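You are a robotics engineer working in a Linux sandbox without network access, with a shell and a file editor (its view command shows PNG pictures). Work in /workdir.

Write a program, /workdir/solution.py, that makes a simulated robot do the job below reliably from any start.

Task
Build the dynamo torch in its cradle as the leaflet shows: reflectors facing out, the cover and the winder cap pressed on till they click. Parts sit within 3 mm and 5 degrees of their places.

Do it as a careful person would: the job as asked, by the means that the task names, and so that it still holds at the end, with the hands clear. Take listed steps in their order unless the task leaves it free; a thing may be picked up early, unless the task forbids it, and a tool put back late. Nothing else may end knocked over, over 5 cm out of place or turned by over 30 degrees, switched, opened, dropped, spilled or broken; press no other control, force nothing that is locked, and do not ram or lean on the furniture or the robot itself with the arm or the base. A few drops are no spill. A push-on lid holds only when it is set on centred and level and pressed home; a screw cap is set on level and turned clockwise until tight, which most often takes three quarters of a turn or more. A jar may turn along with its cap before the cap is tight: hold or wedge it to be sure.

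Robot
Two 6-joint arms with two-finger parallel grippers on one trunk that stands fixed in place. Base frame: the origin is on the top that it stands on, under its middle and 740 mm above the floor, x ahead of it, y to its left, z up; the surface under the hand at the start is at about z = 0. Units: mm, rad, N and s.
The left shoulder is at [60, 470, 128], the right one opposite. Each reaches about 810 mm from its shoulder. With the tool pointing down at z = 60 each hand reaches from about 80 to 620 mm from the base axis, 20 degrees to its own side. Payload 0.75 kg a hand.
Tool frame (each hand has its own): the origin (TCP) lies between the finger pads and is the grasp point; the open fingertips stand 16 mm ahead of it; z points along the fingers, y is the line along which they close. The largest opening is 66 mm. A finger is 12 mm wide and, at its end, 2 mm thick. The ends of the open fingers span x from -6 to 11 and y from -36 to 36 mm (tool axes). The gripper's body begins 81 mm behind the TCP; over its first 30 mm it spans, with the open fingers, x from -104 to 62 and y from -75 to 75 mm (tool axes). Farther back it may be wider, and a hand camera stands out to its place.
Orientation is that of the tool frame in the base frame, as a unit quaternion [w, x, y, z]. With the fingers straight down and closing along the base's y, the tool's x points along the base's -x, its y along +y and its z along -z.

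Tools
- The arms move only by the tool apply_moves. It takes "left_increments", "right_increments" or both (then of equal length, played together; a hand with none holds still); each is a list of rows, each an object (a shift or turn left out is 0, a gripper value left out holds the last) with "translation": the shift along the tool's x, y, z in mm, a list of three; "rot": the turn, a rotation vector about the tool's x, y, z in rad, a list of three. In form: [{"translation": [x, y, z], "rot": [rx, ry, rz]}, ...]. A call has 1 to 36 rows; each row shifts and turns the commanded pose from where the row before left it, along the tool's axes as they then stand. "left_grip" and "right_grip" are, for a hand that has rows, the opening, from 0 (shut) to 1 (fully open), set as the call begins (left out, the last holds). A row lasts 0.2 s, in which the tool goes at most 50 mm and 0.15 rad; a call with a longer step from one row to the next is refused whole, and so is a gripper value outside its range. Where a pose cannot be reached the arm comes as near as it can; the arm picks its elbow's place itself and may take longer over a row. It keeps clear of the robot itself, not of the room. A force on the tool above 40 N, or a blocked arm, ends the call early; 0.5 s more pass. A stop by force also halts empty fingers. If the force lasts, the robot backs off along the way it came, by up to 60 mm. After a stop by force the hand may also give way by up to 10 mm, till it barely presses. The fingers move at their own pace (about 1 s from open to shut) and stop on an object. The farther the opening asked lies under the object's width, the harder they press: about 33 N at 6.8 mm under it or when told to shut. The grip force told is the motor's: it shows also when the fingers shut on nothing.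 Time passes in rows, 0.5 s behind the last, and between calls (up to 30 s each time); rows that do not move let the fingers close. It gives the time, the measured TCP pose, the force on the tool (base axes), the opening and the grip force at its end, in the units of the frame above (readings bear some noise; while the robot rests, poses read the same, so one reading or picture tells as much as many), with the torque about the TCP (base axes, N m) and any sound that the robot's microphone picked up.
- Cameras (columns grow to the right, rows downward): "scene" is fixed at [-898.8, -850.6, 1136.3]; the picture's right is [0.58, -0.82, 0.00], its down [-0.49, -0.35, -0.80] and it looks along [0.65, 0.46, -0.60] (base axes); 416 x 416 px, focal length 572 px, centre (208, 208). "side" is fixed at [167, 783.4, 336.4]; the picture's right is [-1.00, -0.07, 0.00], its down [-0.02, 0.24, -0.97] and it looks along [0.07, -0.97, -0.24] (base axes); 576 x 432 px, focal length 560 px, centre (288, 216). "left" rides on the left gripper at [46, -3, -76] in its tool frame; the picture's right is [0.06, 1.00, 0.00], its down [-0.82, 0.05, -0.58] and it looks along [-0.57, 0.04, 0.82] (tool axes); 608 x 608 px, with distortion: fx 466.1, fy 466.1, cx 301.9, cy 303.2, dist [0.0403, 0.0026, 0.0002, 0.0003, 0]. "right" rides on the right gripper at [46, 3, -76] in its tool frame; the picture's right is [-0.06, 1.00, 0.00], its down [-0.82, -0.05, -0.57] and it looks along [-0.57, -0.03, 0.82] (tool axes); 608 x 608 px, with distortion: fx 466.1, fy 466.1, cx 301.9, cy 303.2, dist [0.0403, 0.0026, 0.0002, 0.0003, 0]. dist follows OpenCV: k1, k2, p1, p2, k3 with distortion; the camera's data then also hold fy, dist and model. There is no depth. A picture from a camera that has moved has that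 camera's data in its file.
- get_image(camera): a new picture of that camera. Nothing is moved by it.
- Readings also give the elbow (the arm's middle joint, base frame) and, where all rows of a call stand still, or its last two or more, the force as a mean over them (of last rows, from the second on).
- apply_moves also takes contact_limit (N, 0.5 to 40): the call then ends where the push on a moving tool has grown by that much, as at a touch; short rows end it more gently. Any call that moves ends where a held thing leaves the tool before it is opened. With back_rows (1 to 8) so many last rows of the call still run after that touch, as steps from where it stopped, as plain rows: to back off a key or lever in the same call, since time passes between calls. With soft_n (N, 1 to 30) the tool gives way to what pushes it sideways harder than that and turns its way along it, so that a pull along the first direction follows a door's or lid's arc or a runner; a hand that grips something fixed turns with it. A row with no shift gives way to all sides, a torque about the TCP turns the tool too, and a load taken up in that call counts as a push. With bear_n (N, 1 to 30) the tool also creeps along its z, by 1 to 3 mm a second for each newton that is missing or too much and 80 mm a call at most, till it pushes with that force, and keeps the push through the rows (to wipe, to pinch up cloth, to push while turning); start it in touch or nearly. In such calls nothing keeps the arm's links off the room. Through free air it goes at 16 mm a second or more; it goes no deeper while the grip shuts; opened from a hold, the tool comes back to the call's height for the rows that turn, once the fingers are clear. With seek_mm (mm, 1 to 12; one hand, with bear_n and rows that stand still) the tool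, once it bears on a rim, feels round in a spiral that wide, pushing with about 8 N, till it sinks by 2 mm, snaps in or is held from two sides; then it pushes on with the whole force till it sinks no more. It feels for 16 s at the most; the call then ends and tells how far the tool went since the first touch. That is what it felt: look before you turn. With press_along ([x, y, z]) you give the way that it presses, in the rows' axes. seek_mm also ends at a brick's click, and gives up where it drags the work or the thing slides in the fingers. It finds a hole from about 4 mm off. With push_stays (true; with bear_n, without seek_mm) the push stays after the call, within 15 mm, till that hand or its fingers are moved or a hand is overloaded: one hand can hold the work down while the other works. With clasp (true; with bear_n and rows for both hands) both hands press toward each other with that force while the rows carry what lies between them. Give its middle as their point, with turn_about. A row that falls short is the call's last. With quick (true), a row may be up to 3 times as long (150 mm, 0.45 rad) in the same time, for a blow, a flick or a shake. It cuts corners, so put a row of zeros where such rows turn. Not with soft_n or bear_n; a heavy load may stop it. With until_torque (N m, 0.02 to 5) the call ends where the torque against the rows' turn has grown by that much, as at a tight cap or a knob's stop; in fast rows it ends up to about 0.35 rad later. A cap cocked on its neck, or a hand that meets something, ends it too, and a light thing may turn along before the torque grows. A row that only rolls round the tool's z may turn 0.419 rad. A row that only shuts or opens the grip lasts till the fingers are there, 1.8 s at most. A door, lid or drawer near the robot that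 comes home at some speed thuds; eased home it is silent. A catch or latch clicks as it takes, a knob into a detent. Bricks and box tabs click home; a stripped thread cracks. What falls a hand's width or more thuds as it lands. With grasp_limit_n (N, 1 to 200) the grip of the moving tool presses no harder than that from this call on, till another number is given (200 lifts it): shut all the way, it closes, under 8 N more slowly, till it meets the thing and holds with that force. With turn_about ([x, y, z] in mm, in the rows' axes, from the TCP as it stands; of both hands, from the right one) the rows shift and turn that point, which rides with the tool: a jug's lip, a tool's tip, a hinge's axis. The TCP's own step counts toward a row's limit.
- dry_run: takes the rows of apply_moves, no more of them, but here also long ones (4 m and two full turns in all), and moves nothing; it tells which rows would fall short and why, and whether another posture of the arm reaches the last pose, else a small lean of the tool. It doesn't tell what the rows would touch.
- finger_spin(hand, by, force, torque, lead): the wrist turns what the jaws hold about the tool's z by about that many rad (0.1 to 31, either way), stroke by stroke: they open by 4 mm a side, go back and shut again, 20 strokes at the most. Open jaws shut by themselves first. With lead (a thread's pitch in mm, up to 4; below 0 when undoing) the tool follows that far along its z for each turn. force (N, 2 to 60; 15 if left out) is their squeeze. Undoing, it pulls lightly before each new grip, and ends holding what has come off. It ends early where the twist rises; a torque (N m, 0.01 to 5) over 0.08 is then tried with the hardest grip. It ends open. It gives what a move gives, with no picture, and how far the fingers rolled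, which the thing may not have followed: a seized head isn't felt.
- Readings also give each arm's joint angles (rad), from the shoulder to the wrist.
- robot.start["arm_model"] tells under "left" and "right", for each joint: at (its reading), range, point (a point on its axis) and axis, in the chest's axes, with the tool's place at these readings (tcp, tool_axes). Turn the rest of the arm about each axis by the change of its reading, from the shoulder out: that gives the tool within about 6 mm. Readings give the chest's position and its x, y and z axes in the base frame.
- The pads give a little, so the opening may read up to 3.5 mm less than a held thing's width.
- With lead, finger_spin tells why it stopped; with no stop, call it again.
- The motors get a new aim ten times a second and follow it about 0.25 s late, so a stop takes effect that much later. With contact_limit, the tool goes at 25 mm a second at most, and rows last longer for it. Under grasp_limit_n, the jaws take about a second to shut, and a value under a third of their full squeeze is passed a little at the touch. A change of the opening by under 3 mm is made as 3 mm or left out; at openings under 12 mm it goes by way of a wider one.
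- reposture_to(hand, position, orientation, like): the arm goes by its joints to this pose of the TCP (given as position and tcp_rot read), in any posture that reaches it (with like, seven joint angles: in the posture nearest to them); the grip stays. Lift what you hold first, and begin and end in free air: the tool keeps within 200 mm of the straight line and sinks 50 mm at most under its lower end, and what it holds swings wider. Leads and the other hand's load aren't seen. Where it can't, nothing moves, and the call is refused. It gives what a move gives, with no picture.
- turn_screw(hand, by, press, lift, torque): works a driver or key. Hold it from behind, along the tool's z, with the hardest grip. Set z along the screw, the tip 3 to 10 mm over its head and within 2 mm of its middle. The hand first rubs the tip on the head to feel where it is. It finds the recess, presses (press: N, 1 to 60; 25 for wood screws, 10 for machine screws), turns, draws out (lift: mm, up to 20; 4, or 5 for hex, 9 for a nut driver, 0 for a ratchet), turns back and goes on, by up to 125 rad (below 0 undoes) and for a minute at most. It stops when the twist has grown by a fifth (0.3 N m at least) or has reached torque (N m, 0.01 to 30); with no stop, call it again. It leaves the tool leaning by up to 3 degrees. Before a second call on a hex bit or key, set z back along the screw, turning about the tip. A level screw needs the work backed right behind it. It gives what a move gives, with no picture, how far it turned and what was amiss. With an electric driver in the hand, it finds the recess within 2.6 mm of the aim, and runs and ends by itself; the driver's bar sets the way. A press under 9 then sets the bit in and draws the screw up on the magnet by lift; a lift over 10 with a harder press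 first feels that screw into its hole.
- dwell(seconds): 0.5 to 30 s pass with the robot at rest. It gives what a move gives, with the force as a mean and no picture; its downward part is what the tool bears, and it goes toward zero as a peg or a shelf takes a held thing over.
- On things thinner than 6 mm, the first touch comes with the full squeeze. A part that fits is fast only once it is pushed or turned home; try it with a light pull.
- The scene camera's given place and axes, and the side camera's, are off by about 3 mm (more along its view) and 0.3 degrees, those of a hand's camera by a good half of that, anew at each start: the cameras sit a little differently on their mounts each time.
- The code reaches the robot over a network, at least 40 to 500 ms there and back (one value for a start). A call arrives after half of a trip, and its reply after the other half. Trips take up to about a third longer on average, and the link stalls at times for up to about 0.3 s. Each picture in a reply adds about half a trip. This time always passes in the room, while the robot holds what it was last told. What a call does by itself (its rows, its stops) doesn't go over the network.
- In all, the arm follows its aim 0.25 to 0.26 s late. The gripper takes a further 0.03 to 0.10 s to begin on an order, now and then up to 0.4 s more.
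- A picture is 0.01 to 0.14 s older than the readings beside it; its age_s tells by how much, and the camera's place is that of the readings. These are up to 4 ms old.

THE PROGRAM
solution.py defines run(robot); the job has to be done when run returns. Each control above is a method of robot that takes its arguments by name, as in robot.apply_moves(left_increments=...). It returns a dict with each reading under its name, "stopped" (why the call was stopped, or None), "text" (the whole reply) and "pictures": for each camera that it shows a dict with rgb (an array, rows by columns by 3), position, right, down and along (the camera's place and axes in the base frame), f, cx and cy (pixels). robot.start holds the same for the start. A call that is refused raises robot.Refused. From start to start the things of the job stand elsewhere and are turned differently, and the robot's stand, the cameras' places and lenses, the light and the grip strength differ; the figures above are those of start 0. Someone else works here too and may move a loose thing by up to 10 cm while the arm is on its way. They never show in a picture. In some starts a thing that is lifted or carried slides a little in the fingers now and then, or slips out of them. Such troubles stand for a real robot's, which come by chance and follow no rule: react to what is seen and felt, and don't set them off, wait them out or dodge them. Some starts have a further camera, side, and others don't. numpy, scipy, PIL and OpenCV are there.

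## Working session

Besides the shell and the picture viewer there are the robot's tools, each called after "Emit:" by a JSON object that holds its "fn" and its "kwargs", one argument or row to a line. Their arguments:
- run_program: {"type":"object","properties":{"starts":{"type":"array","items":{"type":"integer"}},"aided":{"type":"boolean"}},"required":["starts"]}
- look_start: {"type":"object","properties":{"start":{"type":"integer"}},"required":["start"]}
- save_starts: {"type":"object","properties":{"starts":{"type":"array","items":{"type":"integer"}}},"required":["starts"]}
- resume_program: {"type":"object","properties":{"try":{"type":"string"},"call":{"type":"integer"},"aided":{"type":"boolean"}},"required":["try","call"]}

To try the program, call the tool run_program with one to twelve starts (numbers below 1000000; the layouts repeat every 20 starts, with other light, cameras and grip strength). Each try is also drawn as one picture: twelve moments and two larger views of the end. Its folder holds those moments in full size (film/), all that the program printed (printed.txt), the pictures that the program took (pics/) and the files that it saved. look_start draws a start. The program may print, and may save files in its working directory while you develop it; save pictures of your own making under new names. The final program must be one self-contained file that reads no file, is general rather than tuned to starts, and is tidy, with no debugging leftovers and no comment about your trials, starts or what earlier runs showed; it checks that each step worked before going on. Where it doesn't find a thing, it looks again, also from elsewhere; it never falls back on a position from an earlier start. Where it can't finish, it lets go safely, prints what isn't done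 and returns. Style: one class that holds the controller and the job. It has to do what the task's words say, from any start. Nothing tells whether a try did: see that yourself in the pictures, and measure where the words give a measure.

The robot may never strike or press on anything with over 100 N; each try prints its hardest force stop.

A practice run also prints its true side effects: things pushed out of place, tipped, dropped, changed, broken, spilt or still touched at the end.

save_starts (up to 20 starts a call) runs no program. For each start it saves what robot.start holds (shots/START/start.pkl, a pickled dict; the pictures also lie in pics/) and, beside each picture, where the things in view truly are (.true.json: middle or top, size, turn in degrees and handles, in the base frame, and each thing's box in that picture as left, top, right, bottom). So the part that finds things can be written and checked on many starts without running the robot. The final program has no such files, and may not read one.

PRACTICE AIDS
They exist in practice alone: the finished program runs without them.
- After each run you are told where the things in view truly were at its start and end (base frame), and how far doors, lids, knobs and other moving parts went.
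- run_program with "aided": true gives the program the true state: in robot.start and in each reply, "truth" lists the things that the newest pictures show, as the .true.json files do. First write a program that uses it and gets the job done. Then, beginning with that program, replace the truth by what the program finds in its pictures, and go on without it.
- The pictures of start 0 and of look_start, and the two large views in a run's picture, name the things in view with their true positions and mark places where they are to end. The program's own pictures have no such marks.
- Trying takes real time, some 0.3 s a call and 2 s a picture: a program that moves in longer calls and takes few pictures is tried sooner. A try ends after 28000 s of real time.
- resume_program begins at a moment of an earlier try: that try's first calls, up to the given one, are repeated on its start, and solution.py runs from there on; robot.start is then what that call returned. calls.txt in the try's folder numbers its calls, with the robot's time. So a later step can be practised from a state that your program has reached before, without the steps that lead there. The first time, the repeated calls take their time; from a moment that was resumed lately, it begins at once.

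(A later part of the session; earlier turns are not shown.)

View /workdir/runs/034_start107929/film.png

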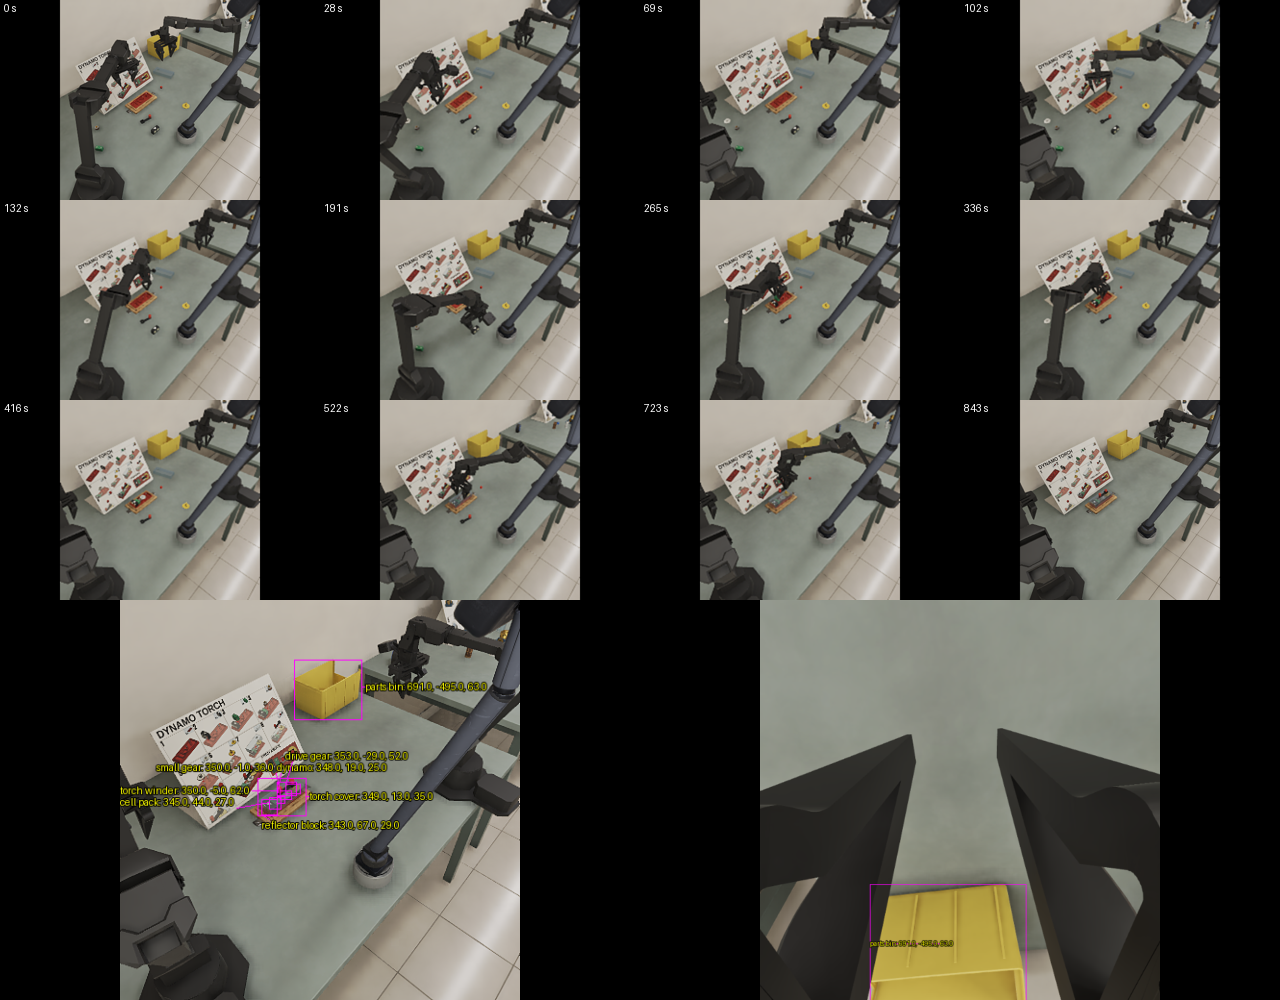

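Emit:
{"fn": "run_program", "kwargs": {
  "starts": [294056,191937,961858,910599,836864,76425]
}}

```text
start 294056: the program ran to its end; ended at 630 s after 471 calls; force stops 0; side effects: none; picture: runs/035_start294056/film.png
truly, at the start (base frame, mm): reflector block middle [422.0, 30.0, 13.0], turned -67.0 degrees; cell pack middle [119.0, 349.0, 11.0], turned -2.0 degrees; dynamo middle [151.0, 141.0, 9.0], turned 110.0 degrees; small gear middle [460.0, 414.0, 7.0], turned 159.0 degrees; drive gear middle [260.0, 293.0, 15.0], turned 110.0 degrees; torch winder middle [266.0, -106.0, 13.0], turned -11.0 degrees; torch cover middle [377.0, -144.0, 13.0], turned -75.0 degrees; winder cap middle [398.0, -20.0, 6.0], turned -36.0 degrees; torch shell middle [331.0, 116.0, 29.0], turned -80.0 degrees; leaflet middle [609.0, 152.0, 133.0], turned -82.0 degrees
truly, at the end (base frame, mm): reflector block middle [320.0, 168.0, 29.0], turned -80.0 degrees; cell pack middle [324.0, 146.0, 27.0], turned 101.0 degrees; dynamo middle [329.0, 122.0, 25.0], turned -157.0 degrees; small gear middle [333.0, 101.0, 36.0], turned -100.0 degrees; drive gear middle [337.0, 73.0, 52.0], turned -170.0 degrees; torch winder middle [334.0, 97.0, 62.0], turned -81.0 degrees; torch cover middle [330.0, 116.0, 35.0], turned -80.0 degrees; winder cap middle [337.0, 74.0, 67.0], turned 65.0 degrees; torch shell middle [330.0, 116.0, 29.0], turned -80.0 degrees; insulating tape middle [519.0, 699.0, 10.0], turned -80.0 degrees; leaflet middle [609.0, 152.0, 133.0], turned -82.0 degrees
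The torch is built.

start 191937: the program ran to its end; ended at 667 s after 437 calls; force stops 0; side effects: none; picture: runs/035_start191937/film.png
truly, at the start (base frame, mm): reflector block middle [94.0, 244.0, 13.0], turned -86.0 degrees; cell pack middle [56.0, 114.0, 11.0], turned -123.0 degrees; dynamo middle [146.0, 335.0, 9.0], turned 84.0 degrees; small gear middle [299.0, 300.0, 7.0], turned 141.0 degrees; drive gear middle [111.0, 174.0, 15.0], turned -22.0 degrees; torch winder middle [90.0, -102.0, 13.0], turned 53.0 degrees; torch cover middle [317.0, -141.0, 13.0], turned 86.0 degrees; winder cap middle [66.0, 48.0, 6.0], turned 90.0 degrees; parts bin middle [638.0, -362.0, 63.0], turned 13.0 degrees; leaflet middle [482.0, 188.0, 133.0], turned -79.0 degrees; insulating tape middle [398.0, 691.0, 10.0], turned -77.0 degrees; torch shell middle [235.0, 100.0, 29.0], turned -77.0 degrees
truly, at the end (base frame, mm): reflector block middle [223.0, 152.0, 29.0], turned -77.0 degrees; cell pack middle [227.0, 130.0, 27.0], turned -77.0 degrees; dynamo middle [233.0, 105.0, 25.0], turned -171.0 degrees; small gear middle [238.0, 85.0, 36.0], turned -178.0 degrees; drive gear middle [245.0, 57.0, 52.0], turned 103.0 degrees; torch winder middle [240.0, 80.0, 62.0], turned -77.0 degrees; torch cover middle [235.0, 99.0, 35.0], turned -77.0 degrees; winder cap middle [245.0, 57.0, 67.0], turned 81.0 degrees; leaflet middle [482.0, 188.0, 133.0], turned -79.0 degrees; insulating tape middle [398.0, 691.0, 10.0], turned -77.0 degrees; parts bin middle [638.0, -362.0, 63.0], turned 13.0 degrees; torch shell middle [235.0, 99.0, 29.0], turned -77.0 degrees
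Setback: the dynamo does not show where it was.
The torch is built.

start 961858: the program ran to its end; ended at 583 s after 396 calls; force stops 0; side effects: none; picture: runs/035_start961858/film.png
truly, at the start (base frame, mm): reflector block middle [414.0, 77.0, 13.0], turned -18.0 degrees; cell pack middle [34.0, 165.0, 11.0], turned 135.0 degrees; dynamo middle [398.0, -43.0, 9.0], turned 95.0 degrees; small gear middle [309.0, 207.0, 7.0], turned -60.0 degrees; drive gear middle [87.0, -1.0, 15.0], turned 20.0 degrees; torch winder middle [237.0, -130.0, 13.0], turned 17.0 degrees; torch cover middle [343.0, -195.0, 13.0], turned -92.0 degrees; winder cap middle [177.0, 152.0, 6.0], turned -52.0 degrees; torch shell middle [294.0, 31.0, 29.0], turned -84.0 degrees; leaflet middle [569.0, 79.0, 133.0], turned -82.0 degrees; parts bin middle [635.0, -478.0, 63.0], turned 6.0 degrees
truly, at the end (base frame, mm): reflector block middle [289.0, 84.0, 29.0], turned -84.0 degrees; cell pack middle [291.0, 61.0, 27.0], turned -84.0 degrees; dynamo middle [293.0, 37.0, 25.0], turned 11.0 degrees; small gear middle [296.0, 16.0, 36.0], turned 34.0 degrees; drive gear middle [298.0, -13.0, 52.0], turned -85.0 degrees; torch winder middle [295.0, 11.0, 62.0], turned -83.0 degrees; torch cover middle [294.0, 31.0, 35.0], turned -85.0 degrees; winder cap middle [298.0, -13.0, 67.0], turned 43.0 degrees; insulating tape middle [530.0, 597.0, 10.0], turned -84.0 degrees; parts bin middle [635.0, -478.0, 63.0], turned 6.0 degrees
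The torch is built.

start 910599: the program ran to its end; ended at 563 s after 429 calls; force stops 0; side effects: none; picture: runs/035_start910599/film.png
truly, at the start (base frame, mm): reflector block middle [238.0, 233.0, 13.0], turned -86.0 degrees; cell pack middle [241.0, 82.0, 11.0], turned 50.0 degrees; dynamo middle [193.0, 15.0, 9.0], turned -129.0 degrees; small gear middle [282.0, 451.0, 7.0], turned 23.0 degrees; drive gear middle [284.0, -166.0, 15.0], turned 53.0 degrees; torch winder middle [418.0, 46.0, 13.0], turned -40.0 degrees; torch cover middle [418.0, -172.0, 13.0], turned 52.0 degrees; winder cap middle [98.0, 59.0, 6.0], turned 161.0 degrees; torch shell middle [320.0, 88.0, 29.0], turned -85.0 degrees; leaflet middle [571.0, 161.0, 133.0], turned -83.0 degrees
truly, at the end (base frame, mm): reflector block middle [315.0, 140.0, 29.0], turned -85.0 degrees; cell pack middle [318.0, 118.0, 27.0], turned -84.0 degrees; dynamo middle [320.0, 93.0, 25.0], turned -33.0 degrees; small gear middle [321.0, 72.0, 36.0], turned 119.0 degrees; drive gear middle [324.0, 44.0, 52.0], turned -175.0 degrees; torch winder middle [322.0, 68.0, 62.0], turned -85.0 degrees; torch cover middle [320.0, 87.0, 35.0], turned -85.0 degrees; winder cap middle [324.0, 44.0, 67.0], turned -134.0 degrees; insulating tape middle [558.0, 652.0, 10.0], turned -85.0 degrees; torch shell middle [320.0, 87.0, 29.0], turned -85.0 degrees; leaflet middle [571.0, 161.0, 133.0], turned -83.0 degrees; parts bin middle [659.0, -423.0, 63.0], turned 5.0 degrees
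The torch is built.

start 836864: the program ran to its end; ended at 647 s after 503 calls; force stops 0; side effects: none; picture: runs/035_start836864/film.png
truly, at the start (base frame, mm): reflector block middle [448.0, -88.0, 13.0], turned -79.0 degrees; cell pack middle [427.0, -10.0, 11.0], turned 11.0 degrees; dynamo middle [119.0, 85.0, 9.0], turned 120.0 degrees; small gear middle [215.0, 115.0, 7.0], turned -91.0 degrees; drive gear middle [396.0, 117.0, 15.0], turned -66.0 degrees; torch winder middle [214.0, -298.0, 13.0], turned -172.0 degrees; torch cover middle [518.0, -296.0, 13.0], turned 2.0 degrees; winder cap middle [467.0, -14.0, 6.0], turned -62.0 degrees; torch shell middle [353.0, -42.0, 29.0], turned -93.0 degrees; leaflet middle [627.0, -9.0, 133.0], turned -96.0 degrees
truly, at the end (base frame, mm): reflector block middle [356.0, 12.0, 29.0], turned -93.0 degrees; cell pack middle [354.0, -11.0, 27.0], turned -93.0 degrees; dynamo middle [354.0, -36.0, 25.0], turned 28.0 degrees; small gear middle [353.0, -57.0, 36.0], turned 175.0 degrees; drive gear middle [352.0, -85.0, 52.0], turned 178.0 degrees; torch winder middle [353.0, -61.0, 62.0], turned -93.0 degrees; torch cover middle [353.0, -42.0, 35.0], turned -93.0 degrees; winder cap middle [352.0, -85.0, 67.0], turned 144.0 degrees; parts bin middle [617.0, -595.0, 63.0], turned -3.0 degrees; insulating tape middle [668.0, 483.0, 10.0], turned -93.0 degrees
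Setback: the cell pack does not show where it was.
The torch is built.

start 76425: the program ran to its end; ended at 694 s after 473 calls; force stops 0; side effects: none; picture: runs/035_start76425/film.png
truly, at the start (base frame, mm): reflector block middle [287.0, 344.0, 13.0], turned 123.0 degrees; cell pack middle [351.0, 244.0, 11.0], turned -130.0 degrees; dynamo middle [470.0, 77.0, 9.0], turned 50.0 degrees; small gear middle [192.0, 91.0, 7.0], turned -104.0 degrees; drive gear middle [459.0, 170.0, 15.0], turned -97.0 degrees; torch winder middle [492.0, -86.0, 13.0], turned -127.0 degrees; torch cover middle [495.0, -268.0, 13.0], turned 165.0 degrees; winder cap middle [392.0, -73.0, 6.0], turned 174.0 degrees; torch shell middle [360.0, 63.0, 29.0], turned -80.0 degrees; leaflet middle [636.0, 160.0, 133.0], turned -78.0 degrees
truly, at the end (base frame, mm): reflector block middle [350.0, 116.0, 29.0], turned -80.0 degrees; cell pack middle [354.0, 93.0, 27.0], turned -80.0 degrees; dynamo middle [359.0, 69.0, 25.0], turned 155.0 degrees; small gear middle [362.0, 49.0, 36.0], turned -8.0 degrees; drive gear middle [367.0, 21.0, 52.0], turned 10.0 degrees; torch winder middle [363.0, 44.0, 62.0], turned -80.0 degrees; torch cover middle [360.0, 63.0, 35.0], turned -80.0 degrees; winder cap middle [367.0, 21.0, 67.0], turned -112.0 degrees; torch shell middle [360.0, 63.0, 29.0], turned -80.0 degrees
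The torch is built.
```

Emit:
{"fn": "run_program", "kwargs": {
  "starts": [803920,409341,168342,799923,146506,731507]
}}

```text
start 803920: the program ran to its end; ended at 523 s after 356 calls; force stops 0; side effects: none; picture: runs/036_start803920/film.png
truly, at the start (base frame, mm): reflector block middle [156.0, -56.0, 13.0], turned 57.0 degrees; cell pack middle [148.0, 153.0, 11.0], turned -131.0 degrees; dynamo middle [217.0, 82.0, 9.0], turned -51.0 degrees; small gear middle [369.0, -18.0, 7.0], turned -53.0 degrees; drive gear middle [343.0, -113.0, 15.0], turned -167.0 degrees; torch winder middle [60.0, -270.0, 13.0], turned 55.0 degrees; torch cover middle [279.0, -331.0, 13.0], turned -87.0 degrees; winder cap middle [158.0, 12.0, 6.0], turned 164.0 degrees; torch shell middle [256.0, -50.0, 29.0], turned -103.0 degrees; leaflet middle [533.0, -12.0, 133.0], turned -108.0 degrees; parts bin middle [421.0, -641.0, 63.0], turned -13.0 degrees
truly, at the end (base frame, mm): reflector block middle [268.0, 2.0, 29.0], turned -103.0 degrees; cell pack middle [263.0, -20.0, 27.0], turned -102.0 degrees; dynamo middle [258.0, -44.0, 25.0], turned -63.0 degrees; small gear middle [253.0, -64.0, 36.0], turned 175.0 degrees; drive gear middle [247.0, -92.0, 52.0], turned -13.0 degrees; torch winder middle [253.0, -69.0, 62.0], turned -103.0 degrees; torch cover middle [256.0, -50.0, 35.0], turned -102.0 degrees; winder cap middle [247.0, -92.0, 67.0], turned 61.0 degrees; parts bin middle [421.0, -641.0, 63.0], turned -13.0 degrees; insulating tape middle [657.0, 413.0, 10.0], turned -103.0 degrees; torch shell middle [256.0, -50.0, 29.0], turned -103.0 degrees
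The torch is built.

start 409341: the program ran to its end; ended at 529 s after 377 calls; force stops 0; side effects: none; picture: runs/036_start409341/film.png
truly, at the start (base frame, mm): reflector block middle [82.0, 170.0, 13.0], turned -68.0 degrees; cell pack middle [208.0, 191.0, 11.0], turned -88.0 degrees; dynamo middle [369.0, 338.0, 9.0], turned -174.0 degrees; small gear middle [296.0, 204.0, 7.0], turned 115.0 degrees; drive gear middle [215.0, -138.0, 15.0], turned -3.0 degrees; torch winder middle [119.0, -107.0, 13.0], turned -139.0 degrees; torch cover middle [225.0, -244.0, 13.0], turned -168.0 degrees; winder cap middle [143.0, -51.0, 6.0], turned -34.0 degrees; leaflet middle [520.0, 37.0, 133.0], turned -92.0 degrees; torch shell middle [233.0, 38.0, 29.0], turned -91.0 degrees
truly, at the end (base frame, mm): reflector block middle [234.0, 92.0, 29.0], turned -91.0 degrees; cell pack middle [234.0, 69.0, 27.0], turned 89.0 degrees; dynamo middle [234.0, 45.0, 25.0], turned -85.0 degrees; small gear middle [233.0, 24.0, 36.0], turned -157.0 degrees; drive gear middle [233.0, -4.0, 52.0], turned -91.0 degrees; torch winder middle [233.0, 20.0, 62.0], turned -91.0 degrees; torch cover middle [233.0, 39.0, 35.0], turned -91.0 degrees; winder cap middle [233.0, -4.0, 67.0], turned -122.0 degrees; parts bin middle [516.0, -506.0, 63.0], turned -1.0 degrees; insulating tape middle [531.0, 574.0, 10.0], turned -91.0 degrees
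The torch is built.

start 168342: the program ran to its end; ended at 596 s after 396 calls; force stops 0; side effects: none; picture: runs/036_start168342/film.png
truly, at the start (base frame, mm): reflector block middle [224.0, 212.0, 13.0], turned -57.0 degrees; cell pack middle [320.0, 118.0, 11.0], turned -96.0 degrees; dynamo middle [212.0, 269.0, 9.0], turned 170.0 degrees; small gear middle [50.0, 81.0, 7.0], turned -25.0 degrees; drive gear middle [280.0, -115.0, 15.0], turned -143.0 degrees; torch winder middle [17.0, -314.0, 13.0], turned -49.0 degrees; torch cover middle [396.0, -210.0, 13.0], turned -151.0 degrees; winder cap middle [143.0, -61.0, 6.0], turned -8.0 degrees; leaflet middle [470.0, 90.0, 133.0], turned -97.0 degrees; torch shell middle [208.0, 56.0, 29.0], turned -93.0 degrees
truly, at the end (base frame, mm): reflector block middle [211.0, 109.0, 29.0], turned -93.0 degrees; cell pack middle [210.0, 87.0, 27.0], turned -93.0 degrees; dynamo middle [208.0, 62.0, 25.0], turned -104.0 degrees; small gear middle [207.0, 42.0, 36.0], turned 3.0 degrees; drive gear middle [206.0, 13.0, 52.0], turned -4.0 degrees; torch winder middle [207.0, 37.0, 62.0], turned -94.0 degrees; torch cover middle [208.0, 56.0, 35.0], turned -93.0 degrees; winder cap middle [206.0, 13.0, 67.0], turned -160.0 degrees; parts bin middle [468.0, -499.0, 63.0], turned -3.0 degrees; leaflet middle [470.0, 90.0, 133.0], turned -97.0 degrees; torch shell middle [208.0, 56.0, 29.0], turned -93.0 degrees
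The torch is built.

start 799923: the program ran to its end; ended at 528 s after 384 calls; force stops 0; side effects: none; picture: runs/036_start799923/film.png
truly, at the start (base frame, mm): reflector block middle [402.0, 59.0, 13.0], turned -18.0 degrees; cell pack middle [255.0, 375.0, 11.0], turned -139.0 degrees; dynamo middle [237.0, 320.0, 9.0], turned -154.0 degrees; small gear middle [402.0, 122.0, 7.0], turned 109.0 degrees; drive gear middle [143.0, -65.0, 15.0], turned 46.0 degrees; torch winder middle [314.0, -163.0, 13.0], turned 79.0 degrees; torch cover middle [143.0, 59.0, 13.0], turned 51.0 degrees; winder cap middle [174.0, 216.0, 6.0], turned 75.0 degrees; torch shell middle [285.0, 77.0, 29.0], turned -94.0 degrees; leaflet middle [568.0, 167.0, 133.0], turned -95.0 degrees; insulating tape middle [615.0, 593.0, 10.0], turned -94.0 degrees
truly, at the end (base frame, mm): reflector block middle [289.0, 130.0, 29.0], turned -95.0 degrees; cell pack middle [287.0, 108.0, 27.0], turned -95.0 degrees; dynamo middle [285.0, 83.0, 25.0], turned -67.0 degrees; small gear middle [283.0, 62.0, 36.0], turned 164.0 degrees; drive gear middle [281.0, 34.0, 52.0], turned -5.0 degrees; torch winder middle [282.0, 58.0, 62.0], turned -95.0 degrees; torch cover middle [285.0, 77.0, 35.0], turned -95.0 degrees; winder cap middle [281.0, 34.0, 67.0], turned 162.0 degrees; parts bin middle [533.0, -484.0, 63.0], turned -4.0 degrees; leaflet middle [568.0, 167.0, 133.0], turned -95.0 degrees; insulating tape middle [615.0, 593.0, 10.0], turned -94.0 degrees; torch shell middle [285.0, 77.0, 29.0], turned -94.0 degrees
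Setback: the reflector block does not show where it was.
The torch is built.

start 146506: the program ran to its end; ended at 552 s after 390 calls; force stops 0; side effects: none; picture: runs/036_start146506/film.png
truly, at the start (base frame, mm): reflector block middle [407.0, -14.0, 13.0], turned -167.0 degrees; cell pack middle [158.0, 126.0, 11.0], turned -136.0 degrees; dynamo middle [401.0, 65.0, 9.0], turned 150.0 degrees; small gear middle [440.0, 219.0, 7.0], turned 70.0 degrees; drive gear middle [187.0, -119.0, 15.0], turned -123.0 degrees; torch winder middle [51.0, -162.0, 13.0], turned -107.0 degrees; torch cover middle [293.0, -225.0, 13.0], turned -144.0 degrees; winder cap middle [109.0, -100.0, 6.0], turned -133.0 degrees; torch shell middle [295.0, 29.0, 29.0], turned -95.0 degrees; leaflet middle [560.0, -62.0, 133.0], turned -93.0 degrees; parts bin middle [536.0, -535.0, 63.0], turned -5.0 degrees
truly, at the end (base frame, mm): reflector block middle [301.0, 82.0, 29.0], turned -95.0 degrees; cell pack middle [298.0, 59.0, 27.0], turned -95.0 degrees; dynamo middle [296.0, 35.0, 25.0], turned -154.0 degrees; small gear middle [294.0, 14.0, 36.0], turned 155.0 degrees; drive gear middle [291.0, -14.0, 52.0], turned 175.0 degrees; torch winder middle [293.0, 9.0, 62.0], turned -95.0 degrees; torch cover middle [295.0, 29.0, 35.0], turned -95.0 degrees; winder cap middle [291.0, -14.0, 67.0], turned 132.0 degrees; parts bin middle [536.0, -535.0, 63.0], turned -5.0 degrees; insulating tape middle [632.0, 541.0, 10.0], turned -95.0 degrees
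The torch is built.

start 731507: the program ran to its end; ended at 526 s after 360 calls; force stops 0; side effects: none; picture: runs/036_start731507/film.png
truly, at the start (base frame, mm): reflector block middle [347.0, 214.0, 13.0], turned 8.0 degrees; cell pack middle [76.0, 95.0, 11.0], turned -35.0 degrees; dynamo middle [276.0, 190.0, 9.0], turned 148.0 degrees; small gear middle [99.0, -4.0, 7.0], turned 42.0 degrees; drive gear middle [347.0, 9.0, 15.0], turned 109.0 degrees; torch winder middle [366.0, -306.0, 13.0], turned -59.0 degrees; torch cover middle [29.0, -154.0, 13.0], turned -26.0 degrees; winder cap middle [272.0, -144.0, 6.0], turned -79.0 degrees; leaflet middle [494.0, 25.0, 133.0], turned -92.0 degrees; torch shell middle [216.0, 0.0, 29.0], turned -92.0 degrees
truly, at the end (base frame, mm): reflector block middle [216.0, 53.0, 29.0], turned -92.0 degrees; cell pack middle [216.0, 31.0, 27.0], turned 89.0 degrees; dynamo middle [216.0, 6.0, 25.0], turned -124.0 degrees; small gear middle [215.0, -15.0, 36.0], turned -50.0 degrees; drive gear middle [214.0, -43.0, 52.0], turned -92.0 degrees; torch winder middle [216.0, -19.0, 62.0], turned -92.0 degrees; torch cover middle [215.0, 0.0, 35.0], turned -91.0 degrees; winder cap middle [214.0, -43.0, 67.0], turned -171.0 degrees; parts bin middle [489.0, -549.0, 63.0], turned -2.0 degrees; insulating tape middle [522.0, 530.0, 10.0], turned -92.0 degrees
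The torch is built.
```

```bash
cd /workdir; cmp solution.py old/final_f.py && echo same; grep -nE "^(import|from) " solution.py; tail -5 solution.py
```

```text
same
8:from itertools import product
9:from types import SimpleNamespace
11:import cv2
12:import numpy as np
13:from scipy.ndimage import gaussian_filter1d
14:from scipy.optimize import least_squares
15:from scipy.spatial import cKDTree
16:from scipy.spatial.transform import Rotation
        print('Not fitted: %s.' % ', '.join(missing) if missing else 'The torch is built.')


def run(robot):
    TorchBuilder(robot).build()
```

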